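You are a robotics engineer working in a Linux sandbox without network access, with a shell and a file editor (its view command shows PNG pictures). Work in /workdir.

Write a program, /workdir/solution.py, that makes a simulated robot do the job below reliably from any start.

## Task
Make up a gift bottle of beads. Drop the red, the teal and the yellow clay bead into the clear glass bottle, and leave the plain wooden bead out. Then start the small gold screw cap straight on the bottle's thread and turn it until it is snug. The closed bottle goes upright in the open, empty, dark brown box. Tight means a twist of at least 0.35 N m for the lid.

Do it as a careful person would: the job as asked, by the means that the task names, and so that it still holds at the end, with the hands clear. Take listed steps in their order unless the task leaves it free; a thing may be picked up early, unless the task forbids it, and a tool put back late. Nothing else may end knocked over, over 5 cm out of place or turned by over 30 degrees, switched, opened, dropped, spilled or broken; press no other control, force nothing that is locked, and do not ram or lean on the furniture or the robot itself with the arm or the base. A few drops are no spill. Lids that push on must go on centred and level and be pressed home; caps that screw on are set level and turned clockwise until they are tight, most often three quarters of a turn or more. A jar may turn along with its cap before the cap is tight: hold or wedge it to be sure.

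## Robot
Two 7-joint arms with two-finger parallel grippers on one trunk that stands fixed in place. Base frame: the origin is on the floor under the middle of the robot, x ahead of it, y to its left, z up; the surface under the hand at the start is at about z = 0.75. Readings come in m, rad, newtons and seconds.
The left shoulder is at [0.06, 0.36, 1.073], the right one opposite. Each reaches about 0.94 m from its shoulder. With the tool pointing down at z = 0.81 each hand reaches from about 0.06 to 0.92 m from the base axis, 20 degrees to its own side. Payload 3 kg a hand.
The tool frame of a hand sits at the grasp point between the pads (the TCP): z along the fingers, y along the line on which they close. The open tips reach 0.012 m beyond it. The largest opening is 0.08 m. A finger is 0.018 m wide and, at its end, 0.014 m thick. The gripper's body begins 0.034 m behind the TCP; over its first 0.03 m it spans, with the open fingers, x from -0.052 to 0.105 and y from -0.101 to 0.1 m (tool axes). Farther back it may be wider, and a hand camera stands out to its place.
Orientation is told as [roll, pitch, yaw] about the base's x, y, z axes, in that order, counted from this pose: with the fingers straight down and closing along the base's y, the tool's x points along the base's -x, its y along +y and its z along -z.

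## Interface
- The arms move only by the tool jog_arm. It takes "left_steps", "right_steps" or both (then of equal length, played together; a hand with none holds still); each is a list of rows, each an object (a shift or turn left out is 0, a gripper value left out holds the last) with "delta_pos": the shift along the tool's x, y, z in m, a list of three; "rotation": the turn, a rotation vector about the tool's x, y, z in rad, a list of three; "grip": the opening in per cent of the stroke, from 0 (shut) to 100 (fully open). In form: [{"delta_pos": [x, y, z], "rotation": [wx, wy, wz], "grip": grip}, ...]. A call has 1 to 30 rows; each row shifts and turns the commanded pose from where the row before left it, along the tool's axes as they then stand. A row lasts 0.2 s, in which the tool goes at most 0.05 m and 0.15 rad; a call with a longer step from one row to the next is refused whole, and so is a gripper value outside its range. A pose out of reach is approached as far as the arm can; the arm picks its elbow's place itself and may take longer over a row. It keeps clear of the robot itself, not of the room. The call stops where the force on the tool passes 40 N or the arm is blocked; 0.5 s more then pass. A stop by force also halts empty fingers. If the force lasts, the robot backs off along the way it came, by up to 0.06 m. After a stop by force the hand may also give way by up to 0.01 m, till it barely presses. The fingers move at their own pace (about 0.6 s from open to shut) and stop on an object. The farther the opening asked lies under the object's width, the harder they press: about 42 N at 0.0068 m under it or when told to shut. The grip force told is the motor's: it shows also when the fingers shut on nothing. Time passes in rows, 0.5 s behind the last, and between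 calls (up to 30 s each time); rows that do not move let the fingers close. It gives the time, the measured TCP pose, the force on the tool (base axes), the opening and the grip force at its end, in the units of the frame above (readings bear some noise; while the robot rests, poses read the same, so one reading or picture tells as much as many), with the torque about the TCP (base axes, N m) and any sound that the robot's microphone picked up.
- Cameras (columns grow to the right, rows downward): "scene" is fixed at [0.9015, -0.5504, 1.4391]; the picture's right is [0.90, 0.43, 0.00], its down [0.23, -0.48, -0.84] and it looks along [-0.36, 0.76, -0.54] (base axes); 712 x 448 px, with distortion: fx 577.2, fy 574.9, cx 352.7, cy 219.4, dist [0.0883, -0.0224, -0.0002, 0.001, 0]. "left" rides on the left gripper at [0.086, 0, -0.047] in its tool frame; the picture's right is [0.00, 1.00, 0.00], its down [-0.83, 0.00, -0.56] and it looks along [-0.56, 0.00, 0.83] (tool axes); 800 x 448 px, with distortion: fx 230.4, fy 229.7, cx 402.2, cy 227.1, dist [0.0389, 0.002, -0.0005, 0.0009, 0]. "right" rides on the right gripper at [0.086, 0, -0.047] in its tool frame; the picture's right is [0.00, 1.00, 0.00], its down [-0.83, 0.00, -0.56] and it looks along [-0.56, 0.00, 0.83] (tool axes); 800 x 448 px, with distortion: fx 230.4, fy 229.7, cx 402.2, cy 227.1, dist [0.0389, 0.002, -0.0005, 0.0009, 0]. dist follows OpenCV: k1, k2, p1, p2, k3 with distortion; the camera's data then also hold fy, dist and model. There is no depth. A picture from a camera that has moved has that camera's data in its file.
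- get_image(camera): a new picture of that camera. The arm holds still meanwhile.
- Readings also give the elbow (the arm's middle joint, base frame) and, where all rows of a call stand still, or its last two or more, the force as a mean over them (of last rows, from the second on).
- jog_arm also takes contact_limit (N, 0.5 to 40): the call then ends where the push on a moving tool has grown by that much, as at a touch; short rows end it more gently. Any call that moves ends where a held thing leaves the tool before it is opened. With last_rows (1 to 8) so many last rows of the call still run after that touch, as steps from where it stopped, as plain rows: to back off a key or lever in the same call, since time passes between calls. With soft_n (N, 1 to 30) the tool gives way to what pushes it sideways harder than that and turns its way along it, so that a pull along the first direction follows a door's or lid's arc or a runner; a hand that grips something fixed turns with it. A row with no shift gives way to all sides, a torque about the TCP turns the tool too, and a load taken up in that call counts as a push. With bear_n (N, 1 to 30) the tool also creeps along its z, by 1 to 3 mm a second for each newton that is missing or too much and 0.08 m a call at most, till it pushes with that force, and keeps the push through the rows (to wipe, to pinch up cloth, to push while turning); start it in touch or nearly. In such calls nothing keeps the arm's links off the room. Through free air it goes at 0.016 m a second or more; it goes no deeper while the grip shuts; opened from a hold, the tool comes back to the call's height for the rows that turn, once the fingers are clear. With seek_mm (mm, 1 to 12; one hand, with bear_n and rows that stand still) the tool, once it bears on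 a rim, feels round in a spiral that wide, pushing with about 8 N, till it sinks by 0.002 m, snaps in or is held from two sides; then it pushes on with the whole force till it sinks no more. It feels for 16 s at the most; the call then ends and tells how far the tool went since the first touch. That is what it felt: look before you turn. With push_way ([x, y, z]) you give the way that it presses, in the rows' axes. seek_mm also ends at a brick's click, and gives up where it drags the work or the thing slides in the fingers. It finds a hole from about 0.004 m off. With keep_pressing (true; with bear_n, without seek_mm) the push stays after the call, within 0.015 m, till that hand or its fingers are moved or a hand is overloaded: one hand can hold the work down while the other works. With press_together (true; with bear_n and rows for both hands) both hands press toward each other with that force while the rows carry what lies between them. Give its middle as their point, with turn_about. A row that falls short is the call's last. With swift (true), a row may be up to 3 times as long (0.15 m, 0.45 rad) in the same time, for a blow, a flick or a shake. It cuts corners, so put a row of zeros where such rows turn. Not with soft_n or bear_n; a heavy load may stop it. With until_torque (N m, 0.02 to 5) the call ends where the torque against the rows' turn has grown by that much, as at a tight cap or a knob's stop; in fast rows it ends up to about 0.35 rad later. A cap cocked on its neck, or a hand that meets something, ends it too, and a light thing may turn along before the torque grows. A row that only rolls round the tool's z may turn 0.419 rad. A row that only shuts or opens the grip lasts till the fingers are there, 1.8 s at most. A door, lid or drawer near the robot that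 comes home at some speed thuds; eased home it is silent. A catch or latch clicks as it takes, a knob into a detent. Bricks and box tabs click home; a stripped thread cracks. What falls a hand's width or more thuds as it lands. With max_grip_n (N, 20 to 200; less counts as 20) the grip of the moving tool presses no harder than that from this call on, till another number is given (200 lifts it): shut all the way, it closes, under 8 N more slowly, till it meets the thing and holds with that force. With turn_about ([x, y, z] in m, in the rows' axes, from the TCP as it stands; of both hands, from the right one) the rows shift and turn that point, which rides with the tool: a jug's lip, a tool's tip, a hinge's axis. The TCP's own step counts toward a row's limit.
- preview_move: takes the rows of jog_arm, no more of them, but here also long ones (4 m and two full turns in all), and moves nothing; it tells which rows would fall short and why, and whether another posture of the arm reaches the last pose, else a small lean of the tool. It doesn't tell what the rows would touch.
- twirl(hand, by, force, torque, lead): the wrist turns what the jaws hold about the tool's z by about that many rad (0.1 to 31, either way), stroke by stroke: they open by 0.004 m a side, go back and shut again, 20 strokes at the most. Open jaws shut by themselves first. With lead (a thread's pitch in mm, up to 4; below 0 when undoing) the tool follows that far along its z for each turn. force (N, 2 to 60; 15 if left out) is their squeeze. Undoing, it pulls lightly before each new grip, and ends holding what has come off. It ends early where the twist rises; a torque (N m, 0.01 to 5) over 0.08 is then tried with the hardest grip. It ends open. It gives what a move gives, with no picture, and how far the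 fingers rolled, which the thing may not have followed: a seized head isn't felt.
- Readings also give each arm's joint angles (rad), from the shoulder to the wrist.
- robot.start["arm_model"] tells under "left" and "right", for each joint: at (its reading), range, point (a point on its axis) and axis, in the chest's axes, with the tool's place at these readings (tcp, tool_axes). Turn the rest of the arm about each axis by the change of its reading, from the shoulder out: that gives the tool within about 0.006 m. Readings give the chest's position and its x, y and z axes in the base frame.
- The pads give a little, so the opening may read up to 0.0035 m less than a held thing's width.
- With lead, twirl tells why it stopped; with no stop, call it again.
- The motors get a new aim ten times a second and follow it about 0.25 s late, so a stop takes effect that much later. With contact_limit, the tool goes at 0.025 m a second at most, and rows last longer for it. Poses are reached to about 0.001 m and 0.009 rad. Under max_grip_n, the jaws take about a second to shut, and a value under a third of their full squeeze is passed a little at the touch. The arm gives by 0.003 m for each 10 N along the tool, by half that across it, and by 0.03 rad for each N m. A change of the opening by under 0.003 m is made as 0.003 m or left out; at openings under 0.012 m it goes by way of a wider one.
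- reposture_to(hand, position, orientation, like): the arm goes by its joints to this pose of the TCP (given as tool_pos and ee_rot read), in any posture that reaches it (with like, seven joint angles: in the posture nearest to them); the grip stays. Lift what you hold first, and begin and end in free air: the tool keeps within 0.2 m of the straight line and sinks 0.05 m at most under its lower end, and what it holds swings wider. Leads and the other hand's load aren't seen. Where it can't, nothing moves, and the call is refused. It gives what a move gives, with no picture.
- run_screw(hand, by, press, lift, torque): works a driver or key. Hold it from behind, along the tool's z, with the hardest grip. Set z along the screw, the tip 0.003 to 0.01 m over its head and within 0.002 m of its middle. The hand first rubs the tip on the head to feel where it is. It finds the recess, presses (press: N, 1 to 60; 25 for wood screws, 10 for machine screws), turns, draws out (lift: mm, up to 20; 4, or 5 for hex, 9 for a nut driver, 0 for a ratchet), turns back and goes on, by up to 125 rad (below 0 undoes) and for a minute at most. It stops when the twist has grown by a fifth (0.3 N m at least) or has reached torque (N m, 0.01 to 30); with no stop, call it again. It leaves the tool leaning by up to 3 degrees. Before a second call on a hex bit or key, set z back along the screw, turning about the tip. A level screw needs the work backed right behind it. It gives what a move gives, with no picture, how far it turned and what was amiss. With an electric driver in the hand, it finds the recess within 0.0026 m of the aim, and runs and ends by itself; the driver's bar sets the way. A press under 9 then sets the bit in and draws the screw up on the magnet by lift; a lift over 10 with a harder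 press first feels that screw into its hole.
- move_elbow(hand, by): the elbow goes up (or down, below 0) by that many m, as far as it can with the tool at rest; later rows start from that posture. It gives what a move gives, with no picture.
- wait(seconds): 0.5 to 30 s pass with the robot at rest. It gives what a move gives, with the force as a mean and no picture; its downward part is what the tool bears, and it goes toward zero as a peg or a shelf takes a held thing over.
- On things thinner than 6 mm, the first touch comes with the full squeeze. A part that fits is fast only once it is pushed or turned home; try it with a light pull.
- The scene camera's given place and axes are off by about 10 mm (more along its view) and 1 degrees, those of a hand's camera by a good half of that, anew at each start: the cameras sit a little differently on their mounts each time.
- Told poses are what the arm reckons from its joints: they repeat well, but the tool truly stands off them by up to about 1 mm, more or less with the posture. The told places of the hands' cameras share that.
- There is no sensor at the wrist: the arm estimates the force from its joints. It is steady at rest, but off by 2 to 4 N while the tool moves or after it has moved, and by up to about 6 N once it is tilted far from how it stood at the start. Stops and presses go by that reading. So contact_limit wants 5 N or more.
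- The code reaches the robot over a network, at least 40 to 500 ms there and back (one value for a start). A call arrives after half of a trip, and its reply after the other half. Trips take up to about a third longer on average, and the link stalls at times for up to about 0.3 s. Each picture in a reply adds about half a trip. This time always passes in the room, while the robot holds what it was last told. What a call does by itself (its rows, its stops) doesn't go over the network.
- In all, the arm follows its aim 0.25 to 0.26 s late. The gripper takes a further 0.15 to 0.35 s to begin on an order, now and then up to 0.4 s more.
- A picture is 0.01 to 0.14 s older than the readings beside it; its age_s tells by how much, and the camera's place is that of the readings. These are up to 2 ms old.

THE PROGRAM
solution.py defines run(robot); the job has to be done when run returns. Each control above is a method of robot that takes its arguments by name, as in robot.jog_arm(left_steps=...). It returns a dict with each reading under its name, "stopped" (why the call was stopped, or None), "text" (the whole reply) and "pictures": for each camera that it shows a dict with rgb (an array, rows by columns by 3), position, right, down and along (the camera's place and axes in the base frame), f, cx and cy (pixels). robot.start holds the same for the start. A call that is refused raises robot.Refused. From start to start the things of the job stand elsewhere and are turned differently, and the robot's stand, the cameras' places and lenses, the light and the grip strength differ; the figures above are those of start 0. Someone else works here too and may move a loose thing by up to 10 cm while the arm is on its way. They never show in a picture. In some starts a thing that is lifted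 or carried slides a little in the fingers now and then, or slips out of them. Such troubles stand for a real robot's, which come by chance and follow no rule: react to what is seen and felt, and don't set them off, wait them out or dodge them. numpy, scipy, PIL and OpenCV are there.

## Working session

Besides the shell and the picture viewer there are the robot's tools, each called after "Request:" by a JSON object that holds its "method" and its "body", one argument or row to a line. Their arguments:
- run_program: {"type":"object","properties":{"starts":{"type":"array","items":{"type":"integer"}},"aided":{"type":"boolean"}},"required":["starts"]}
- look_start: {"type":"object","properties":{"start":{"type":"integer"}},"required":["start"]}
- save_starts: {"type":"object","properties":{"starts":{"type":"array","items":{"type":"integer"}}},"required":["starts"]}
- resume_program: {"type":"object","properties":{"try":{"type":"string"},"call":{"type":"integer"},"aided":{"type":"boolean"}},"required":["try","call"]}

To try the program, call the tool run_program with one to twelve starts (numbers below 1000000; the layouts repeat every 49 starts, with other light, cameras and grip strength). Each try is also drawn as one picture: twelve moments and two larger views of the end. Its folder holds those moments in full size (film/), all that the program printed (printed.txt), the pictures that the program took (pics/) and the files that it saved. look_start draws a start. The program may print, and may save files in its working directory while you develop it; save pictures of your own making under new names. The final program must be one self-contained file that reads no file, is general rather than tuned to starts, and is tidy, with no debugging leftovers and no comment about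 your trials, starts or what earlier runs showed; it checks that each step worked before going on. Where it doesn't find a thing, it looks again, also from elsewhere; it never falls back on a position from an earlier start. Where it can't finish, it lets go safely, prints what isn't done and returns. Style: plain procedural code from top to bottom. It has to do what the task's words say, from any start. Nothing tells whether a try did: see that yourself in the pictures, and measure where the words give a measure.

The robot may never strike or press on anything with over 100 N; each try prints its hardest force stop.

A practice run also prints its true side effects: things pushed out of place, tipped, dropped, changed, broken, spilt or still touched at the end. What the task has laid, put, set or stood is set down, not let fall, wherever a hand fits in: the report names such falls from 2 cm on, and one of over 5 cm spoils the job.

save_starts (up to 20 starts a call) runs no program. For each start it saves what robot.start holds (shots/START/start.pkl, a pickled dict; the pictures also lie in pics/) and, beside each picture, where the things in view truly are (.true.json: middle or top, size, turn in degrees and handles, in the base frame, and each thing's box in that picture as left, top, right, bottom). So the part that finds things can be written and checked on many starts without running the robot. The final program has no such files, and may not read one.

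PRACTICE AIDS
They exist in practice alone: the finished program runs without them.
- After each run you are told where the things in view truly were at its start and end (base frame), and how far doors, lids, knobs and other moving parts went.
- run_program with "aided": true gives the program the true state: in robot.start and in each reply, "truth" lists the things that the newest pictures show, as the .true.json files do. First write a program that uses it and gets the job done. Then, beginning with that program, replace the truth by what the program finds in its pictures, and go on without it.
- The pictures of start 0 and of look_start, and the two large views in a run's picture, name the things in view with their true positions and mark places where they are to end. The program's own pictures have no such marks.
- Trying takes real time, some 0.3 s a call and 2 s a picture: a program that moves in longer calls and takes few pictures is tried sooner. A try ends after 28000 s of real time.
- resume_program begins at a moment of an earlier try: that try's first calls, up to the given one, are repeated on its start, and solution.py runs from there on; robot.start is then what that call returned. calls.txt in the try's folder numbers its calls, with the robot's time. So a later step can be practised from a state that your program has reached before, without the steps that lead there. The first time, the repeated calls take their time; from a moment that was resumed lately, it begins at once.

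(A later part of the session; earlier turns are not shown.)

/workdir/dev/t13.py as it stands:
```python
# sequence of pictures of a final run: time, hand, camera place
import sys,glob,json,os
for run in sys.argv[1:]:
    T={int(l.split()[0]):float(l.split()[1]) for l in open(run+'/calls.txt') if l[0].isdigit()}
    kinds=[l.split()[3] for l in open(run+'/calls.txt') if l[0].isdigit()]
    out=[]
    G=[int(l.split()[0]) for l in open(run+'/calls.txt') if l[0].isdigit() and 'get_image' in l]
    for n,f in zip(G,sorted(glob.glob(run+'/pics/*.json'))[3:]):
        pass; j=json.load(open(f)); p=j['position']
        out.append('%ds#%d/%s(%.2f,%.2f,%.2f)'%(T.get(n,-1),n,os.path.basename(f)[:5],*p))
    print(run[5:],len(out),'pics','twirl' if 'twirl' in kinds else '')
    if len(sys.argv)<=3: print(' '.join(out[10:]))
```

Request:
{"method": "run_program", "body": {
  "starts": [700,701,702,703,704,705,706,707,708,709,710,711]
}}

```text
start 700: the program ran to its end; ended at 375 s after 243 calls; force stops 0; side effects: none; picture: runs/069_start700/film.png
truly, at the start (base frame, m): clay bead middle [0.626, 0.135, 0.758], turned 99.0 degrees; gift bottle middle [0.592, 0.011, 0.814], turned -84.0 degrees; clay bead middle [0.588, -0.457, 0.758], turned -53.0 degrees; clay bead middle [0.705, -0.055, 0.758], turned 33.0 degrees; kraft gift box inside top [0.723, 0.307, 0.752], turned 155.0 degrees; kraft gift box middle [0.723, 0.307, 0.765], turned 155.0 degrees; wood bead middle [0.64, -0.38, 0.758], turned 0.0 degrees
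truly, at the end (base frame, m): clay bead middle [0.719, 0.324, 0.764], turned 124.0 degrees; gift bottle middle [0.722, 0.309, 0.816], turned -84.0 degrees; clay bead middle [0.708, 0.299, 0.766], turned -95.0 degrees; clay bead middle [0.729, 0.306, 0.766], turned 21.0 degrees; kraft gift box inside top [0.723, 0.307, 0.752], turned 155.0 degrees; lid middle [0.722, 0.309, 0.875], turned 82.0 degrees; wood bead middle [0.64, -0.38, 0.758], turned 0.0 degrees; kraft gift box middle [0.723, 0.307, 0.765], turned 155.0 degrees
truly, parts that move: roller embosser folder turns from 0 (shut) to 110 (open) degrees: -0 at the start, -0 to -0 on the way, -0 at the end; roller embosser plate slides from 0 (shut) to 250 (open) mm: 0 at the start, 0 to 0 on the way, 0 at the end
done

start 701: the program ran to its end; ended at 468 s after 256 calls; force stops 0; side effects: none; picture: runs/069_start701/film.png
truly, at the start (base frame, m): clay bead middle [0.617, 0.051, 0.758], turned 157.0 degrees; gift bottle middle [0.594, -0.205, 0.814], turned 65.0 degrees; clay bead middle [0.651, 0.001, 0.758], turned -174.0 degrees; clay bead middle [0.768, -0.211, 0.758], turned 68.0 degrees; kraft gift box inside top [0.606, 0.172, 0.752], turned -14.0 degrees; kraft gift box middle [0.606, 0.172, 0.765], turned -14.0 degrees; lid middle [0.67, 0.05, 0.758], turned 0.0 degrees; wood bead middle [0.59, -0.33, 0.758], turned 0.0 degrees
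truly, at the end (base frame, m): clay bead middle [0.621, 0.175, 0.764], turned 147.0 degrees; gift bottle middle [0.605, 0.172, 0.816], turned 64.0 degrees; clay bead middle [0.607, 0.19, 0.764], turned -71.0 degrees; clay bead middle [0.603, 0.161, 0.764], turned 22.0 degrees; kraft gift box inside top [0.606, 0.172, 0.752], turned -15.0 degrees; lid middle [0.605, 0.172, 0.875], turned 77.0 degrees; wood bead middle [0.59, -0.33, 0.758], turned 0.0 degrees; kraft gift box middle [0.606, 0.172, 0.765], turned -15.0 degrees
truly, parts that move: glue gun trigger slides from 0 (shut) to 14 (open) mm: -0 at the start, -0 to -0 on the way, -0 at the end
done

start 702: the program ran to its end; ended at 380 s after 223 calls; force stops 0; side effects: none; picture: runs/069_start702/film.png
truly, at the start (base frame, m): clay bead middle [0.622, 0.032, 0.758], turned -98.0 degrees; gift bottle middle [0.698, -0.131, 0.814], turned 66.0 degrees; clay bead middle [0.623, -0.245, 0.758], turned -61.0 degrees; clay bead middle [0.688, -0.307, 0.758], turned 1.0 degrees; kraft gift box inside top [0.576, 0.266, 0.752], turned -122.0 degrees; lid middle [0.67, 0.05, 0.758], turned 0.0 degrees; wood bead middle [0.59, -0.33, 0.758], turned 0.0 degrees; kraft gift box middle [0.576, 0.266, 0.765], turned -122.0 degrees; wooden plaque middle [0.815, 0.165, 0.756], turned -90.0 degrees; separated paint bottle middle [0.895, 0.2, 0.8], turned -90.0 degrees
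truly, at the end (base frame, m): clay bead middle [0.563, 0.253, 0.764], turned 3.0 degrees; gift bottle middle [0.577, 0.265, 0.816], turned 64.0 degrees; clay bead middle [0.583, 0.282, 0.764], turned -109.0 degrees; clay bead middle [0.565, 0.273, 0.766], turned -2.0 degrees; kraft gift box inside top [0.576, 0.266, 0.752], turned -122.0 degrees; lid middle [0.577, 0.265, 0.875], turned -160.0 degrees; wood bead middle [0.59, -0.33, 0.758], turned 0.0 degrees; kraft gift box middle [0.576, 0.266, 0.765], turned -122.0 degrees
truly, parts that move: glue gun trigger slides from 0 (shut) to 14 (open) mm: -0 at the start, -0 to -0 on the way, -0 at the end; roller embosser plate slides from 0 (shut) to 250 (open) mm: 0 at the start, 0 to 0 on the way, 0 at the end; roller embosser folder turns from 0 (shut) to 110 (open) degrees: -0 at the start, -0 to -0 on the way, -0 at the end
done

start 703: the program ran to its end; ended at 331 s after 205 calls; force stops 0; side effects: none; picture: runs/069_start703/film.png
truly, at the start (base frame, m): clay bead middle [0.583, -0.155, 0.758], turned -101.0 degrees; gift bottle middle [0.714, -0.111, 0.814], turned -164.0 degrees; clay bead middle [0.528, -0.307, 0.758], turned -142.0 degrees; clay bead middle [0.767, -0.222, 0.758], turned 111.0 degrees; kraft gift box inside top [0.557, 0.225, 0.752], turned 121.0 degrees; wood bead middle [0.59, -0.28, 0.758], turned 0.0 degrees; kraft gift box middle [0.557, 0.225, 0.765], turned 121.0 degrees
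truly, at the end (base frame, m): clay bead middle [0.548, 0.222, 0.764], turned -122.0 degrees; gift bottle middle [0.558, 0.225, 0.816], turned -164.0 degrees; clay bead middle [0.571, 0.236, 0.764], turned -1.0 degrees; clay bead middle [0.572, 0.214, 0.766], turned -15.0 degrees; kraft gift box inside top [0.557, 0.225, 0.752], turned 122.0 degrees; lid middle [0.558, 0.225, 0.875], turned -170.0 degrees; wood bead middle [0.59, -0.28, 0.758], turned 0.0 degrees; kraft gift box middle [0.557, 0.225, 0.765], turned 122.0 degrees
truly, parts that move: roller embosser plate slides from 0 (shut) to 250 (open) mm: 0 at the start, 0 to 0 on the way, 0 at the end; roller embosser folder turns from 0 (shut) to 110 (open) degrees: -0 at the start, -0 to -0 on the way, -0 at the end
done

start 704: the program ran to its end; ended at 438 s after 291 calls; force stops 0; side effects: none; picture: runs/069_start704/film.png
truly, at the start (base frame, m): clay bead middle [0.592, 0.189, 0.758], turned -97.0 degrees; gift bottle middle [0.757, -0.227, 0.814], turned -127.0 degrees; clay bead middle [0.734, -0.312, 0.758], turned 122.0 degrees; clay bead middle [0.623, -0.378, 0.758], turned 68.0 degrees; kraft gift box inside top [0.688, 0.398, 0.752], turned 51.0 degrees; wood bead middle [0.64, -0.33, 0.758], turned 0.0 degrees; lid middle [0.72, 0.05, 0.758], turned 0.0 degrees; wooden plaque middle [0.865, 0.165, 0.756], turned -90.0 degrees; separated paint bottle middle [0.945, 0.2, 0.8], turned -90.0 degrees; kraft gift box middle [0.688, 0.398, 0.765], turned 51.0 degrees
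truly, at the end (base frame, m): clay bead middle [0.684, 0.382, 0.764], turned -82.0 degrees; gift bottle middle [0.687, 0.396, 0.816], turned -128.0 degrees; clay bead middle [0.702, 0.394, 0.766], turned -177.0 degrees; clay bead middle [0.678, 0.41, 0.764], turned -49.0 degrees; kraft gift box inside top [0.688, 0.398, 0.752], turned 51.0 degrees; lid middle [0.687, 0.396, 0.875], turned 159.0 degrees; wood bead middle [0.64, -0.33, 0.758], turned 0.0 degrees; kraft gift box middle [0.688, 0.398, 0.765], turned 51.0 degrees
truly, parts that move: roller embosser plate slides from 0 (shut) to 250 (open) mm: 0 at the start, 0 to 0 on the way, 0 at the end; roller embosser folder turns from 0 (shut) to 110 (open) degrees: -0 at the start, -0 to -0 on the way, -0 at the end
done

start 705: the program ran to its end; ended at 363 s after 198 calls; force stops 0; side effects: none; picture: runs/069_start705/film.png
truly, at the start (base frame, m): clay bead middle [0.757, -0.117, 0.758], turned 114.0 degrees; gift bottle middle [0.656, -0.158, 0.814], turned -4.0 degrees; clay bead middle [0.641, -0.308, 0.758], turned -99.0 degrees; clay bead middle [0.618, -0.474, 0.758], turned -81.0 degrees; kraft gift box inside top [0.643, 0.159, 0.752], turned 171.0 degrees; wood bead middle [0.59, -0.33, 0.758], turned 0.0 degrees; kraft gift box middle [0.643, 0.159, 0.765], turned 171.0 degrees; lid middle [0.67, 0.05, 0.758], turned 0.0 degrees
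truly, at the end (base frame, m): clay bead middle [0.626, 0.164, 0.764], turned -62.0 degrees; gift bottle middle [0.642, 0.159, 0.816], turned -5.0 degrees; clay bead middle [0.656, 0.15, 0.764], turned -101.0 degrees; clay bead middle [0.645, 0.175, 0.766], turned -69.0 degrees; kraft gift box inside top [0.643, 0.159, 0.752], turned 171.0 degrees; wood bead middle [0.59, -0.33, 0.758], turned 0.0 degrees; lid middle [0.642, 0.159, 0.875], turned 91.0 degrees
truly, parts that move: glue gun trigger slides from 0 (shut) to 14 (open) mm: -0 at the start, -0 to -0 on the way, -0 at the end; roller embosser plate slides from 0 (shut) to 250 (open) mm: 0 at the start, 0 to 0 on the way, 0 at the end; roller embosser folder turns from 0 (shut) to 110 (open) degrees: -0 at the start, -0 to -0 on the way, -0 at the end; roller embosser roller bearing slides from 0 (shut) to 5 (open) mm: -0 at the start, -0 to -0 on the way, -0 at the end; roller embosser roller turns from 0 (shut) to 360 (open) degrees: -0 at the start, -0 to -0 on the way, -0 at the end
done

start 706: the program ran to its end; ended at 400 s after 240 calls; force stops 0; side effects: none; picture: runs/069_start706/film.png
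truly, at the start (base frame, m): clay bead middle [0.8, 0.016, 0.758], turned 105.0 degrees; gift bottle middle [0.601, -0.085, 0.814], turned 124.0 degrees; clay bead middle [0.544, -0.236, 0.758], turned 54.0 degrees; clay bead middle [0.756, -0.144, 0.758], turned -137.0 degrees; kraft gift box inside top [0.691, 0.187, 0.752], turned -91.0 degrees; kraft gift box middle [0.691, 0.187, 0.765], turned -91.0 degrees; wood bead middle [0.59, -0.38, 0.758], turned 0.0 degrees; lid middle [0.67, 0.0, 0.758], turned 0.0 degrees
truly, at the end (base frame, m): clay bead middle [0.71, 0.188, 0.766], turned -92.0 degrees; gift bottle middle [0.691, 0.188, 0.816], turned 124.0 degrees; clay bead middle [0.684, 0.205, 0.764], turned -25.0 degrees; clay bead middle [0.675, 0.187, 0.766], turned 48.0 degrees; kraft gift box inside top [0.691, 0.187, 0.752], turned -91.0 degrees; wood bead middle [0.59, -0.38, 0.758], turned 0.0 degrees; lid middle [0.691, 0.188, 0.875], turned -67.0 degrees
truly, parts that move: paint shaker power switch turns from -7 (shut) to 7 (open) degrees: -7 at the start, -7 to -7 on the way, -7 at the end; glue gun base power switch turns from -7 (shut) to 7 (open) degrees: -7 at the start, -7 to -7 on the way, -7 at the end; glue gun trigger slides from 0 (shut) to 14 (open) mm: -0 at the start, -0 to -0 on the way, -0 at the end
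done

start 707: the program ran to its end; ended at 416 s after 228 calls; force stops 0; side effects: none; picture: runs/069_start707/film.png
truly, at the start (base frame, m): clay bead middle [0.61, 0.233, 0.758], turned 12.0 degrees; gift bottle middle [0.745, -0.05, 0.814], turned -175.0 degrees; clay bead middle [0.584, -0.219, 0.758], turned -161.0 degrees; clay bead middle [0.677, -0.203, 0.758], turned 115.0 degrees; kraft gift box inside top [0.65, 0.425, 0.752], turned 151.0 degrees; kraft gift box middle [0.65, 0.425, 0.765], turned 151.0 degrees; wood bead middle [0.64, -0.28, 0.758], turned 0.0 degrees
truly, at the end (base frame, m): clay bead middle [0.662, 0.43, 0.764], turned 9.0 degrees; gift bottle middle [0.65, 0.426, 0.816], turned 178.0 degrees; clay bead middle [0.645, 0.441, 0.766], turned 79.0 degrees; clay bead middle [0.654, 0.409, 0.766], turned 52.0 degrees; kraft gift box inside top [0.65, 0.425, 0.752], turned 151.0 degrees; lid middle [0.65, 0.426, 0.875], turned 154.0 degrees; kraft gift box middle [0.65, 0.425, 0.765], turned 151.0 degrees; wood bead middle [0.64, -0.28, 0.758], turned 0.0 degrees
done

start 708: the program ran to its end; ended at 351 s after 235 calls; force stops 0; side effects: none; picture: runs/069_start708/film.png
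truly, at the start (base frame, m): clay bead middle [0.706, -0.11, 0.758], turned -178.0 degrees; gift bottle middle [0.785, -0.2, 0.814], turned 141.0 degrees; clay bead middle [0.782, -0.063, 0.758], turned 36.0 degrees; clay bead middle [0.614, -0.298, 0.758], turned -155.0 degrees; kraft gift box inside top [0.729, 0.38, 0.752], turned -111.0 degrees; wood bead middle [0.64, -0.38, 0.758], turned 0.0 degrees
truly, at the end (base frame, m): clay bead middle [0.744, 0.371, 0.766], turned 37.0 degrees; gift bottle middle [0.729, 0.379, 0.816], turned 141.0 degrees; clay bead middle [0.724, 0.365, 0.764], turned 53.0 degrees; clay bead middle [0.729, 0.385, 0.764], turned -130.0 degrees; kraft gift box inside top [0.729, 0.38, 0.752], turned -111.0 degrees; lid middle [0.729, 0.379, 0.875], turned -71.0 degrees; wood bead middle [0.64, -0.38, 0.758], turned 0.0 degrees; kraft gift box middle [0.729, 0.38, 0.765], turned -111.0 degrees
done

start 709: the program ran to its end; ended at 421 s after 232 calls; force stops 0; side effects: none; picture: runs/069_start709/film.png
truly, at the start (base frame, m): clay bead middle [0.671, -0.148, 0.758], turned -2.0 degrees; gift bottle middle [0.783, -0.26, 0.814], turned -6.0 degrees; clay bead middle [0.803, -0.198, 0.758], turned 105.0 degrees; clay bead middle [0.684, -0.284, 0.758], turned 26.0 degrees; kraft gift box inside top [0.682, 0.192, 0.752], turned 85.0 degrees; wood bead middle [0.64, -0.28, 0.758], turned 0.0 degrees
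truly, at the end (base frame, m): clay bead middle [0.678, 0.184, 0.764], turned -74.0 degrees; gift bottle middle [0.683, 0.193, 0.816], turned -2.0 degrees; clay bead middle [0.675, 0.209, 0.766], turned -96.0 degrees; clay bead middle [0.694, 0.2, 0.766], turned 28.0 degrees; kraft gift box inside top [0.682, 0.192, 0.752], turned 85.0 degrees; lid middle [0.683, 0.193, 0.875], turned 180.0 degrees; wood bead middle [0.64, -0.28, 0.758], turned 0.0 degrees
truly, parts that move: roller embosser plate slides from 0 (shut) to 250 (open) mm: 0 at the start, 0 to 0 on the way, 0 at the end; roller embosser folder turns from 0 (shut) to 110 (open) degrees: -0 at the start, -0 to -0 on the way, -0 at the end
done

start 710: the program ran to its end; ended at 565 s after 292 calls; force stops 0; side effects: none; picture: runs/069_start710/film.png
truly, at the start (base frame, m): clay bead middle [0.698, -0.062, 0.758], turned -27.0 degrees; gift bottle middle [0.628, -0.122, 0.814], turned 179.0 degrees; clay bead middle [0.617, -0.346, 0.758], turned 93.0 degrees; clay bead middle [0.646, -0.448, 0.758], turned -173.0 degrees; kraft gift box inside top [0.663, 0.142, 0.752], turned 62.0 degrees; wood bead middle [0.64, -0.38, 0.758], turned 0.0 degrees; kraft gift box middle [0.663, 0.142, 0.765], turned 62.0 degrees
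truly, at the end (base frame, m): clay bead middle [0.671, 0.156, 0.764], turned 16.0 degrees; gift bottle middle [0.662, 0.14, 0.816], turned -180.0 degrees; clay bead middle [0.651, 0.152, 0.766], turned 65.0 degrees; clay bead middle [0.662, 0.128, 0.766], turned -145.0 degrees; kraft gift box inside top [0.663, 0.142, 0.752], turned 62.0 degrees; wood bead middle [0.64, -0.38, 0.758], turned 0.0 degrees; lid middle [0.662, 0.14, 0.875], turned 84.0 degrees
truly, parts that move: roller embosser folder turns from 0 (shut) to 110 (open) degrees: -0 at the start, -0 to -0 on the way, -0 at the end; roller embosser plate slides from 0 (shut) to 250 (open) mm: 0 at the start, 0 to 0 on the way, 0 at the end
done

start 711: the program ran to its end; ended at 365 s after 222 calls; force stops 0; side effects: none; picture: runs/069_start711/film.png
truly, at the start (base frame, m): clay bead middle [0.552, 0.08, 0.758], turned 170.0 degrees; gift bottle middle [0.669, -0.238, 0.814], turned 70.0 degrees; clay bead middle [0.736, -0.293, 0.758], turned 103.0 degrees; clay bead middle [0.638, -0.404, 0.758], turned 62.0 degrees; kraft gift box inside top [0.795, 0.009, 0.752], turned 23.0 degrees; wood bead middle [0.59, -0.33, 0.758], turned 0.0 degrees; lid middle [0.67, 0.05, 0.758], turned 0.0 degrees; wooden plaque middle [0.815, 0.165, 0.756], turned -90.0 degrees; kraft gift box middle [0.795, 0.009, 0.765], turned 23.0 degrees; separated paint bottle middle [0.895, 0.2, 0.8], turned -90.0 degrees; separated paint bottle middle [0.94, 0.25, 0.8], turned -90.0 degrees; wooden rosette middle [0.91, 0.04, 0.754], turned -90.0 degrees; badge front middle [0.82, -0.08, 0.754], turned -90.0 degrees
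truly, at the end (base frame, m): clay bead middle [0.803, 0.004, 0.764], turned -135.0 degrees; gift bottle middle [0.795, 0.008, 0.816], turned 75.0 degrees; clay bead middle [0.779, 0.006, 0.764], turned 11.0 degrees; clay bead middle [0.789, 0.024, 0.766], turned -70.0 degrees; kraft gift box inside top [0.795, 0.009, 0.752], turned 23.0 degrees; wood bead middle [0.59, -0.33, 0.758], turned 0.0 degrees
truly, parts that move: glue gun trigger slides from 0 (shut) to 14 (open) mm: -0 at the start, -0 to -0 on the way, -0 at the end; roller embosser folder turns from 0 (shut) to 110 (open) degrees: -0 at the start, -0 to -0 on the way, -0 at the end; roller embosser plate slides from 0 (shut) to 250 (open) mm: 0 at the start, 0 to 0 on the way, 0 at the end
done
```

```bash
cd /workdir; python dev/t13.py runs/069*; python dev/t13.py runs/069_start710 runs/069_start704; cat > dev/ends.py <<'E'
# last hand picture of each run, side by side
import sys,glob,cv2,numpy as np
out=sys.argv[1]; im=[]
for r in sys.argv[2:]:
    f=sorted(glob.glob(r+'/pics/*.png'))[-1]
    im.append(cv2.putText(cv2.imread(f)[40:340,250:550].copy(),r[-3:],(5,22),0,0.8,(255,0,0),2))
while len(im)%6: im.append(im[0]*0)
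cv2.imwrite(out,np.vstack([np.hstack(im[i:i+6]) for i in range(0,len(im),6)]))
E
python dev/ends.py dev/v437.png runs/069*
```

```text
069_start700 33 pics 
069_start701 33 pics 
069_start702 33 pics 
069_start703 33 pics 
069_start704 33 pics 
069_start705 33 pics 
069_start706 33 pics 
069_start707 33 pics 
069_start708 35 pics 
069_start709 37 pics 
069_start710 40 pics 
069_start711 35 pics 
069_start710 40 pics 
67s#38/046_r(0.55,-0.16,0.98) 71s#42/051_r(0.54,-0.22,0.98) 94s#56/069_r(0.53,-0.17,0.98) 105s#62/077_l(0.73,0.02,0.98) 122s#68/085_l(0.53,-0.15,0.98) 126s#71/088_l(0.53,-0.15,0.94) 130s#74/092_l(0.53,-0.15,0.98) 142s#80/099_r(0.53,-0.33,0.98) 164s#91/113_r(0.53,-0.14,0.98) 170s#96/118_r(0.53,-0.14,0.94) 176s#102/125_r(0.53,-0.14,0.98) 181s#106/130_r(0.56,-0.44,0.98) 199s#113/138_r(0.53,-0.14,0.98) 202s#115/141_r(0.53,-0.14,0.94) 207s#120/146_r(0.53,-0.14,0.98) 213s#125/152_r(0.53,-0.18,0.98) 225s#133/161_l(0.65,0.04,0.98) 271s#152/183_r(0.58,-0.21,0.95) 282s#158/189_l(0.53,-0.14,0.98) 357s#187/222_r(0.53,-0.18,0.98) 370s#194/230_l(0.65,0.04,0.98) 382s#201/237_r(0.53,-0.18,0.98) 392s#207/244_l(0.64,0.03,0.98) 441s#228/267_r(0.58,-0.22,0.95) 452s#234/274_l(0.53,-0.14,0.98) 523s#267/309_l(0.61,0.06,0.95) 530s#272/315_l(0.56,-0.23,0.95) 544s#279/322_l(0.61,0.06,0.94) 557s#286/329_l(0.61,0.06,0.95) 557s#287/330_l(0.61,0.06,0.95)
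069_start704 33 pics 
64s#41/049_r(0.67,-0.24,0.98) 89s#58/070_r(0.57,-0.12,0.98) 98s#64/078_l(0.51,0.21,0.98) 116s#74/090_l(0.57,-0.10,0.98) 121s#79/096_l(0.57,-0.10,0.94) 126s#85/103_l(0.57,-0.10,0.98) 139s#92/111_r(0.65,-0.32,0.98) 155s#100/122_r(0.57,-0.10,0.98) 158s#103/125_r(0.57,-0.10,0.94) 161s#106/128_r(0.57,-0.10,0.98) 164s#108/131_r(0.54,-0.40,0.98) 180s#116/140_r(0.57,-0.10,0.98) 183s#118/143_r(0.57,-0.10,0.94) 187s#123/148_r(0.57,-0.10,0.98) 190s#126/151_r(0.58,-0.13,0.98) 201s#133/159_l(0.74,0.13,0.98) 244s#153/182_r(0.63,-0.17,0.95) 254s#159/188_l(0.57,-0.10,0.98) 400s#267/305_l(0.63,0.32,0.95) 405s#271/309_l(0.60,-0.18,0.96) 421s#279/318_l(0.63,0.32,0.94) 433s#286/325_l(0.63,0.32,0.96) 433s#287/326_l(0.63,0.32,0.96)
```

View /workdir/dev/v437.png

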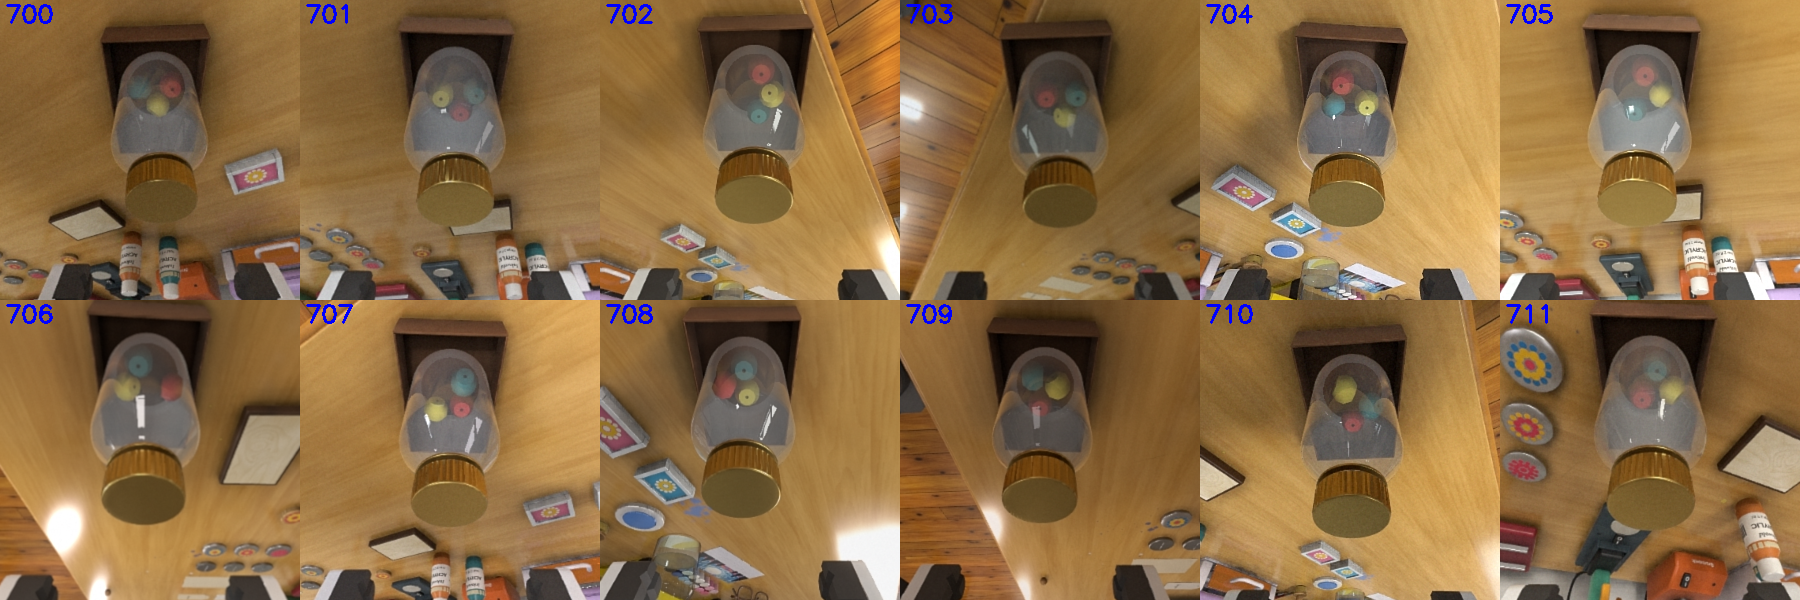

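Request:
{"method": "run_program", "body": {
  "starts": [712,713,714,715,716,717,718,719,720,721,722,723]
}}

```text
start 712: the program ran to its end; ended at 72 s after 48 calls; force stops 0; side effects: none; picture: runs/070_start712/film.png
truly, at the start (base frame, m): clay bead middle [0.752, 0.114, 0.758], turned -19.0 degrees; gift bottle middle [0.785, -0.041, 0.814], turned -48.0 degrees; clay bead middle [0.572, -0.099, 0.758], turned 28.0 degrees; clay bead middle [0.782, -0.298, 0.758], turned 122.0 degrees; kraft gift box inside top [0.733, 0.347, 0.752], turned 118.0 degrees; wood bead middle [0.64, -0.33, 0.758], turned 0.0 degrees
truly, at the end (base frame, m): clay bead middle [0.752, 0.114, 0.758], turned -19.0 degrees; gift bottle middle [0.875, -0.007, 0.814], turned -44.0 degrees; clay bead middle [0.572, -0.099, 0.758], turned 28.0 degrees; clay bead middle [0.782, -0.298, 0.758], turned 122.0 degrees; kraft gift box inside top [0.733, 0.347, 0.752], turned 118.0 degrees; wood bead middle [0.64, -0.33, 0.758], turned 0.0 degrees; kraft gift box middle [0.733, 0.347, 0.765], turned 118.0 degrees
stopped, because the bottle is out of reach; not done: beads into the bottle, cap on tight, bottle into the box

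start 713: the program ran to its end; ended at 322 s after 206 calls; force stops 0; side effects: none; picture: runs/070_start713/film.png
truly, at the start (base frame, m): clay bead middle [0.565, 0.165, 0.758], turned 128.0 degrees; gift bottle middle [0.653, -0.125, 0.814], turned 90.0 degrees; clay bead middle [0.709, 0.001, 0.758], turned -143.0 degrees; clay bead middle [0.531, -0.43, 0.758], turned 43.0 degrees; kraft gift box inside top [0.653, 0.397, 0.752], turned -74.0 degrees; wood bead middle [0.59, -0.33, 0.758], turned 0.0 degrees; gift tag middle [0.83, -0.395, 0.751], turned -90.0 degrees; kraft gift box middle [0.653, 0.397, 0.765], turned -74.0 degrees
truly, at the end (base frame, m): clay bead middle [0.65, 0.381, 0.764], turned 144.0 degrees; gift bottle middle [0.652, 0.399, 0.816], turned 92.0 degrees; clay bead middle [0.669, 0.401, 0.764], turned 110.0 degrees; clay bead middle [0.641, 0.405, 0.766], turned -18.0 degrees; kraft gift box inside top [0.653, 0.397, 0.752], turned -74.0 degrees; lid middle [0.652, 0.399, 0.875], turned 93.0 degrees; wood bead middle [0.59, -0.33, 0.758], turned 0.0 degrees; kraft gift box middle [0.653, 0.397, 0.765], turned -74.0 degrees
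truly, parts that move: glue gun trigger slides from 0 (shut) to 14 (open) mm: -0 at the start, -0 to -0 on the way, -0 at the end; roller embosser folder turns from 0 (shut) to 110 (open) degrees: -0 at the start, -0 to -0 on the way, -0 at the end; roller embosser plate slides from 0 (shut) to 250 (open) mm: 0 at the start, 0 to 0 on the way, 0 at the end
done

start 714: the program ran to its end; ended at 526 s after 292 calls; force stops 0; side effects: none; picture: runs/070_start714/film.png
truly, at the start (base frame, m): clay bead middle [0.625, -0.244, 0.758], turned 97.0 degrees; gift bottle middle [0.63, -0.088, 0.814], turned 94.0 degrees; clay bead middle [0.563, -0.121, 0.758], turned -171.0 degrees; clay bead middle [0.578, -0.193, 0.758], turned 83.0 degrees; kraft gift box inside top [0.611, 0.126, 0.752], turned -108.0 degrees; kraft gift box middle [0.611, 0.126, 0.765], turned -108.0 degrees; lid middle [0.67, 0.0, 0.758], turned 0.0 degrees; wooden plaque middle [0.815, 0.115, 0.756], turned -90.0 degrees; separated paint bottle middle [0.895, 0.15, 0.8], turned -90.0 degrees; separated paint bottle middle [0.94, 0.2, 0.8], turned -90.0 degrees; filled resin mould middle [0.82, 0.37, 0.758], turned -90.0 degrees
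truly, at the end (base frame, m): clay bead middle [0.61, 0.111, 0.764], turned 107.0 degrees; gift bottle middle [0.612, 0.128, 0.816], turned 93.0 degrees; clay bead middle [0.6, 0.13, 0.764], turned 93.0 degrees; clay bead middle [0.612, 0.147, 0.766], turned 146.0 degrees; kraft gift box inside top [0.611, 0.126, 0.752], turned -108.0 degrees; wood bead middle [0.59, -0.38, 0.758], turned 0.0 degrees; lid middle [0.612, 0.128, 0.875], turned 164.0 degrees
truly, parts that move: paint shaker power switch turns from -7 (shut) to 7 (open) degrees: -7 at the start, -7 to -7 on the way, -7 at the end
done

start 715: the program ran to its end; ended at 383 s after 254 calls; force stops 0; side effects: none; picture: runs/070_start715/film.png
truly, at the start (base frame, m): clay bead middle [0.527, -0.166, 0.758], turned -168.0 degrees; gift bottle middle [0.677, -0.27, 0.814], turned -163.0 degrees; clay bead middle [0.601, -0.148, 0.758], turned 11.0 degrees; clay bead middle [0.579, -0.369, 0.758], turned 52.0 degrees; kraft gift box inside top [0.858, 0.298, 0.752], turned -93.0 degrees; wood bead middle [0.59, -0.33, 0.758], turned 0.0 degrees; lid middle [0.67, 0.05, 0.758], turned 0.0 degrees; wooden plaque middle [0.815, 0.165, 0.756], turned -90.0 degrees
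truly, at the end (base frame, m): clay bead middle [0.877, 0.299, 0.766], turned -171.0 degrees; gift bottle middle [0.858, 0.298, 0.816], turned -159.0 degrees; clay bead middle [0.856, 0.283, 0.764], turned 21.0 degrees; clay bead middle [0.859, 0.312, 0.766], turned 92.0 degrees; kraft gift box inside top [0.858, 0.298, 0.752], turned -93.0 degrees; wood bead middle [0.59, -0.33, 0.758], turned 0.0 degrees
truly, parts that move: glue gun trigger slides from 0 (shut) to 14 (open) mm: -0 at the start, -0 to -0 on the way, -0 at the end; roller embosser folder turns from 0 (shut) to 110 (open) degrees: -0 at the start, -0 to -0 on the way, -0 at the end; roller embosser plate slides from 0 (shut) to 250 (open) mm: 0 at the start, 0 to 0 on the way, 0 at the end; resin lamp start button slides from 0 (shut) to 2 (open) mm: -0 at the start, -0 to -0 on the way, -0 at the end; paint shaker power switch turns from -7 (shut) to 7 (open) degrees: -7 at the start, -7 to -7 on the way, -7 at the end; resin lamp tray slides from 0 (shut) to 115 (open) mm: 0 at the start, 0 to 0 on the way, 0 at the end; paint shaker cup slides from 0 (shut) to 3 (open) mm: -0 at the start, -0 to -0 on the way, -0 at the end; resin lamp power switch turns from -7 (shut) to 7 (open) degrees: -7 at the start, -7 to -7 on the way, -7 at the end
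done

start 716: the program ran to its end; ended at 402 s after 234 calls; force stops 0; side effects: none; picture: runs/070_start716/film.png
truly, at the start (base frame, m): clay bead middle [0.657, -0.123, 0.758], turned -131.0 degrees; gift bottle middle [0.62, 0.037, 0.814], turned 145.0 degrees; clay bead middle [0.78, -0.149, 0.758], turned 159.0 degrees; clay bead middle [0.705, -0.191, 0.758], turned -83.0 degrees; kraft gift box inside top [0.633, 0.223, 0.752], turned -97.0 degrees; wood bead middle [0.64, -0.38, 0.758], turned 0.0 degrees; kraft gift box middle [0.633, 0.223, 0.765], turned -97.0 degrees
truly, at the end (base frame, m): clay bead middle [0.637, 0.208, 0.764], turned -84.0 degrees; gift bottle middle [0.635, 0.226, 0.816], turned 144.0 degrees; clay bead middle [0.62, 0.227, 0.766], turned -80.0 degrees; clay bead middle [0.645, 0.231, 0.766], turned -6.0 degrees; kraft gift box inside top [0.633, 0.223, 0.752], turned -97.0 degrees; lid middle [0.635, 0.226, 0.875], turned -68.0 degrees; wood bead middle [0.64, -0.38, 0.758], turned 0.0 degrees; kraft gift box middle [0.633, 0.223, 0.765], turned -97.0 degrees
done

start 717: the program ran to its end; ended at 453 s after 243 calls; force stops 0; side effects: none; picture: runs/070_start717/film.png
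truly, at the start (base frame, m): clay bead middle [0.717, 0.074, 0.758], turned 82.0 degrees; gift bottle middle [0.558, 0.109, 0.814], turned -47.0 degrees; clay bead middle [0.746, -0.135, 0.758], turned -168.0 degrees; clay bead middle [0.766, -0.181, 0.758], turned -10.0 degrees; kraft gift box inside top [0.675, 0.331, 0.752], turned 174.0 degrees; kraft gift box middle [0.675, 0.331, 0.765], turned 174.0 degrees; wood bead middle [0.59, -0.28, 0.758], turned 0.0 degrees; lid middle [0.67, 0.1, 0.758], turned 0.0 degrees; badge back middle [0.82, -0.11, 0.753], turned -90.0 degrees; badge front middle [0.82, -0.03, 0.754], turned -90.0 degrees
truly, at the end (base frame, m): clay bead middle [0.657, 0.328, 0.764], turned -99.0 degrees; gift bottle middle [0.674, 0.332, 0.816], turned -47.0 degrees; clay bead middle [0.682, 0.318, 0.766], turned -106.0 degrees; clay bead middle [0.673, 0.34, 0.766], turned -69.0 degrees; kraft gift box inside top [0.675, 0.331, 0.752], turned 174.0 degrees; lid middle [0.674, 0.332, 0.875], turned 160.0 degrees; wood bead middle [0.59, -0.28, 0.758], turned 0.0 degrees; kraft gift box middle [0.675, 0.331, 0.765], turned 174.0 degrees
truly, parts that move: resin lamp start button slides from 0 (shut) to 2 (open) mm: -0 at the start, -0 to -0 on the way, -0 at the end; paint shaker power switch turns from -7 (shut) to 7 (open) degrees: -7 at the start, -7 to -7 on the way, -7 at the end
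done

start 718: the program ran to its end; ended at 330 s after 189 calls; force stops 0; side effects: none; picture: runs/070_start718/film.png
truly, at the start (base frame, m): clay bead middle [0.786, -0.15, 0.758], turned 177.0 degrees; gift bottle middle [0.631, -0.088, 0.814], turned 119.0 degrees; clay bead middle [0.786, -0.371, 0.758], turned 142.0 degrees; clay bead middle [0.62, -0.393, 0.758], turned -38.0 degrees; kraft gift box inside top [0.617, 0.324, 0.752], turned 84.0 degrees; wood bead middle [0.64, -0.33, 0.758], turned 0.0 degrees
truly, at the end (base frame, m): clay bead middle [0.622, 0.321, 0.764], turned -168.0 degrees; gift bottle middle [0.618, 0.325, 0.816], turned 116.0 degrees; clay bead middle [0.601, 0.317, 0.766], turned -154.0 degrees; clay bead middle [0.607, 0.336, 0.766], turned 35.0 degrees; kraft gift box inside top [0.617, 0.324, 0.752], turned 84.0 degrees; lid middle [0.618, 0.325, 0.875], turned 87.0 degrees; kraft gift box middle [0.617, 0.324, 0.765], turned 84.0 degrees; wood bead middle [0.64, -0.33, 0.758], turned 0.0 degrees
truly, parts that move: roller embosser folder turns from 0 (shut) to 110 (open) degrees: -0 at the start, -0 to -0 on the way, -0 at the end; roller embosser plate slides from 0 (shut) to 250 (open) mm: 0 at the start, 0 to 0 on the way, 0 at the end
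done

start 719: the program ran to its end; ended at 424 s after 224 calls; force stops 0; side effects: none; picture: runs/070_start719/film.png
truly, at the start (base frame, m): clay bead middle [0.805, 0.071, 0.758], turned -111.0 degrees; gift bottle middle [0.61, -0.223, 0.814], turned 68.0 degrees; clay bead middle [0.521, -0.364, 0.758], turned -32.0 degrees; clay bead middle [0.733, -0.168, 0.758], turned -8.0 degrees; kraft gift box inside top [0.584, 0.193, 0.752], turned -130.0 degrees; kraft gift box middle [0.584, 0.193, 0.765], turned -130.0 degrees; wood bead middle [0.59, -0.33, 0.758], turned 0.0 degrees; lid middle [0.67, 0.05, 0.758], turned 0.0 degrees; separated paint bottle middle [0.895, 0.2, 0.8], turned -90.0 degrees; wooden plaque middle [0.815, 0.165, 0.756], turned -90.0 degrees
truly, at the end (base frame, m): clay bead middle [0.601, 0.191, 0.764], turned 138.0 degrees; gift bottle middle [0.583, 0.192, 0.816], turned 65.0 degrees; clay bead middle [0.584, 0.175, 0.766], turned 104.0 degrees; clay bead middle [0.575, 0.196, 0.766], turned -124.0 degrees; kraft gift box inside top [0.584, 0.193, 0.752], turned -130.0 degrees; lid middle [0.583, 0.192, 0.875], turned 166.0 degrees; wood bead middle [0.59, -0.33, 0.758], turned 0.0 degrees; kraft gift box middle [0.584, 0.193, 0.765], turned -130.0 degrees
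truly, parts that move: glue gun trigger slides from 0 (shut) to 14 (open) mm: -0 at the start, -0 to -0 on the way, -0 at the end; glue gun base power switch turns from -7 (shut) to 7 (open) degrees: -7 at the start, -7 to -7 on the way, -7 at the end; roller embosser plate slides from 0 (shut) to 250 (open) mm: 0 at the start, 0 to 0 on the way, 0 at the end; roller embosser folder turns from 0 (shut) to 110 (open) degrees: -0 at the start, -0 to -0 on the way, -0 at the end
done

start 720: the program ran to its end; ended at 371 s after 246 calls; force stops 0; side effects: none; picture: runs/070_start720/film.png
truly, at the start (base frame, m): clay bead middle [0.59, -0.102, 0.758], turned -93.0 degrees; gift bottle middle [0.747, -0.024, 0.814], turned 90.0 degrees; clay bead middle [0.605, -0.24, 0.758], turned 144.0 degrees; clay bead middle [0.65, -0.142, 0.758], turned -108.0 degrees; kraft gift box inside top [0.692, 0.382, 0.752], turned 4.0 degrees; wood bead middle [0.59, -0.33, 0.758], turned 0.0 degrees; lid middle [0.67, 0.05, 0.758], turned 0.0 degrees; kraft gift box middle [0.692, 0.382, 0.765], turned 4.0 degrees; badge back middle [0.82, -0.16, 0.753], turned -90.0 degrees
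truly, at the end (base frame, m): clay bead middle [0.677, 0.377, 0.764], turned -155.0 degrees; gift bottle middle [0.693, 0.382, 0.816], turned 90.0 degrees; clay bead middle [0.686, 0.4, 0.766], turned 3.0 degrees; clay bead middle [0.705, 0.367, 0.766], turned 44.0 degrees; kraft gift box inside top [0.692, 0.382, 0.752], turned 4.0 degrees; lid middle [0.692, 0.382, 0.875], turned -127.0 degrees; wood bead middle [0.59, -0.33, 0.758], turned 0.0 degrees; kraft gift box middle [0.692, 0.382, 0.765], turned 4.0 degrees
truly, parts that move: glue gun trigger slides from 0 (shut) to 14 (open) mm: -0 at the start, -0 to -0 on the way, -0 at the end; glue gun base power switch turns from -7 (shut) to 7 (open) degrees: -7 at the start, -7 to -7 on the way, -7 at the end; resin lamp start button slides from 0 (shut) to 2 (open) mm: -0 at the start, -0 to -0 on the way, -0 at the end
done

start 721: the program ran to its end; ended at 365 s after 215 calls; force stops 0; side effects: none; picture: runs/070_start721/film.png
truly, at the start (base frame, m): clay bead middle [0.583, 0.207, 0.758], turned 88.0 degrees; gift bottle middle [0.613, -0.078, 0.814], turned -169.0 degrees; clay bead middle [0.757, -0.274, 0.758], turned -98.0 degrees; clay bead middle [0.588, -0.174, 0.758], turned -147.0 degrees; kraft gift box inside top [0.685, 0.278, 0.752], turned -140.0 degrees; wood bead middle [0.59, -0.33, 0.758], turned 0.0 degrees; kraft gift box middle [0.685, 0.278, 0.765], turned -140.0 degrees
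truly, at the end (base frame, m): clay bead middle [0.666, 0.271, 0.764], turned 132.0 degrees; gift bottle middle [0.683, 0.278, 0.816], turned 172.0 degrees; clay bead middle [0.676, 0.292, 0.766], turned -109.0 degrees; clay bead middle [0.69, 0.276, 0.766], turned -113.0 degrees; kraft gift box inside top [0.685, 0.278, 0.752], turned -140.0 degrees; lid middle [0.683, 0.278, 0.875], turned -128.0 degrees; wood bead middle [0.59, -0.33, 0.758], turned 0.0 degrees; kraft gift box middle [0.685, 0.278, 0.765], turned -140.0 degrees
truly, parts that move: glue gun trigger slides from 0 (shut) to 14 (open) mm: -0 at the start, -0 to -0 on the way, -0 at the end; roller embosser plate slides from 0 (shut) to 250 (open) mm: 0 at the start, 0 to 0 on the way, 0 at the end; roller embosser folder turns from 0 (shut) to 110 (open) degrees: -0 at the start, -0 to -0 on the way, -0 at the end; glue gun base power switch turns from -7 (shut) to 7 (open) degrees: -7 at the start, -7 to -7 on the way, -7 at the end; resin lamp start button slides from 0 (shut) to 2 (open) mm: -0 at the start, -0 to -0 on the way, -0 at the end; paint shaker power switch turns from -7 (shut) to 7 (open) degrees: -7 at the start, -7 to -7 on the way, -7 at the end
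done

start 722: the program ran to its end; ended at 465 s after 268 calls; force stops 0; side effects: none; picture: runs/070_start722/film.png
truly, at the start (base frame, m): clay bead middle [0.612, -0.204, 0.758], turned -22.0 degrees; gift bottle middle [0.762, -0.201, 0.814], turned 113.0 degrees; clay bead middle [0.64, -0.005, 0.758], turned -164.0 degrees; clay bead middle [0.773, -0.301, 0.758], turned 25.0 degrees; kraft gift box inside top [0.607, 0.106, 0.752], turned 99.0 degrees; wood bead middle [0.64, -0.38, 0.758], turned 0.0 degrees; kraft gift box middle [0.607, 0.106, 0.765], turned 99.0 degrees
truly, at the end (base frame, m): clay bead middle [0.603, 0.088, 0.764], turned -104.0 degrees; gift bottle middle [0.607, 0.106, 0.816], turned 112.0 degrees; clay bead middle [0.593, 0.117, 0.766], turned 110.0 degrees; clay bead middle [0.617, 0.106, 0.766], turned 26.0 degrees; kraft gift box inside top [0.607, 0.106, 0.752], turned 99.0 degrees; wood bead middle [0.64, -0.38, 0.758], turned 0.0 degrees; lid middle [0.607, 0.106, 0.875], turned 79.0 degrees
done

start 723: the program ran to its end; ended at 311 s after 191 calls; force stops 0; side effects: none; picture: runs/070_start723/film.png
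truly, at the start (base frame, m): clay bead middle [0.69, 0.176, 0.758], turned 178.0 degrees; gift bottle middle [0.543, -0.124, 0.814], turned -17.0 degrees; clay bead middle [0.656, -0.06, 0.758], turned -95.0 degrees; clay bead middle [0.657, -0.369, 0.758], turned 124.0 degrees; kraft gift box inside top [0.591, 0.162, 0.752], turned 82.0 degrees; wood bead middle [0.59, -0.33, 0.758], turned 0.0 degrees; kraft gift box middle [0.591, 0.162, 0.765], turned 82.0 degrees; lid middle [0.67, 0.05, 0.758], turned 0.0 degrees
truly, at the end (base frame, m): clay bead middle [0.574, 0.168, 0.764], turned 143.0 degrees; gift bottle middle [0.592, 0.165, 0.816], turned -18.0 degrees; clay bead middle [0.61, 0.17, 0.766], turned 36.0 degrees; clay bead middle [0.589, 0.183, 0.766], turned 87.0 degrees; kraft gift box inside top [0.591, 0.162, 0.752], turned 82.0 degrees; lid middle [0.592, 0.165, 0.875], turned 76.0 degrees; wood bead middle [0.59, -0.33, 0.758], turned 0.0 degrees; kraft gift box middle [0.591, 0.162, 0.765], turned 82.0 degrees
truly, parts that move: glue gun trigger slides from 0 (shut) to 14 (open) mm: -0 at the start, -0 to -0 on the way, -0 at the end; glue gun base power switch turns from -7 (shut) to 7 (open) degrees: -7 at the start, -7 to -7 on the way, -7 at the end; roller embosser folder turns from 0 (shut) to 110 (open) degrees: -0 at the start, -0 to -0 on the way, -0 at the end; roller embosser plate slides from 0 (shut) to 250 (open) mm: 0 at the start, 0 to 0 on the way, 0 at the end
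done
```

```bash
cd /workdir; python dev/t13.py runs/070*; python dev/ends.py dev/v438.png runs/070*; python - <<'E'
import cv2,numpy as np
r='runs/069_start710/pics/'
F=['161_left','189_left','230_left','274_left']
im=[cv2.putText(cv2.imread(r+f+'.png')[20:420,175:625].copy(),'710 '+f,(5,20),0,0.7,(255,0,0),2) for f in F]
cv2.imwrite('dev/v438.png',np.vstack([cv2.imread('dev/v438.png'),np.hstack(im)]))
E
```

```text
070_start712 11 pics 
070_start713 33 pics 
070_start714 39 pics 
070_start715 37 pics 
070_start716 33 pics 
070_start717 33 pics 
070_start718 31 pics 
070_start719 34 pics 
070_start720 35 pics 
070_start721 34 pics 
070_start722 35 pics 
070_start723 31 pics 
```

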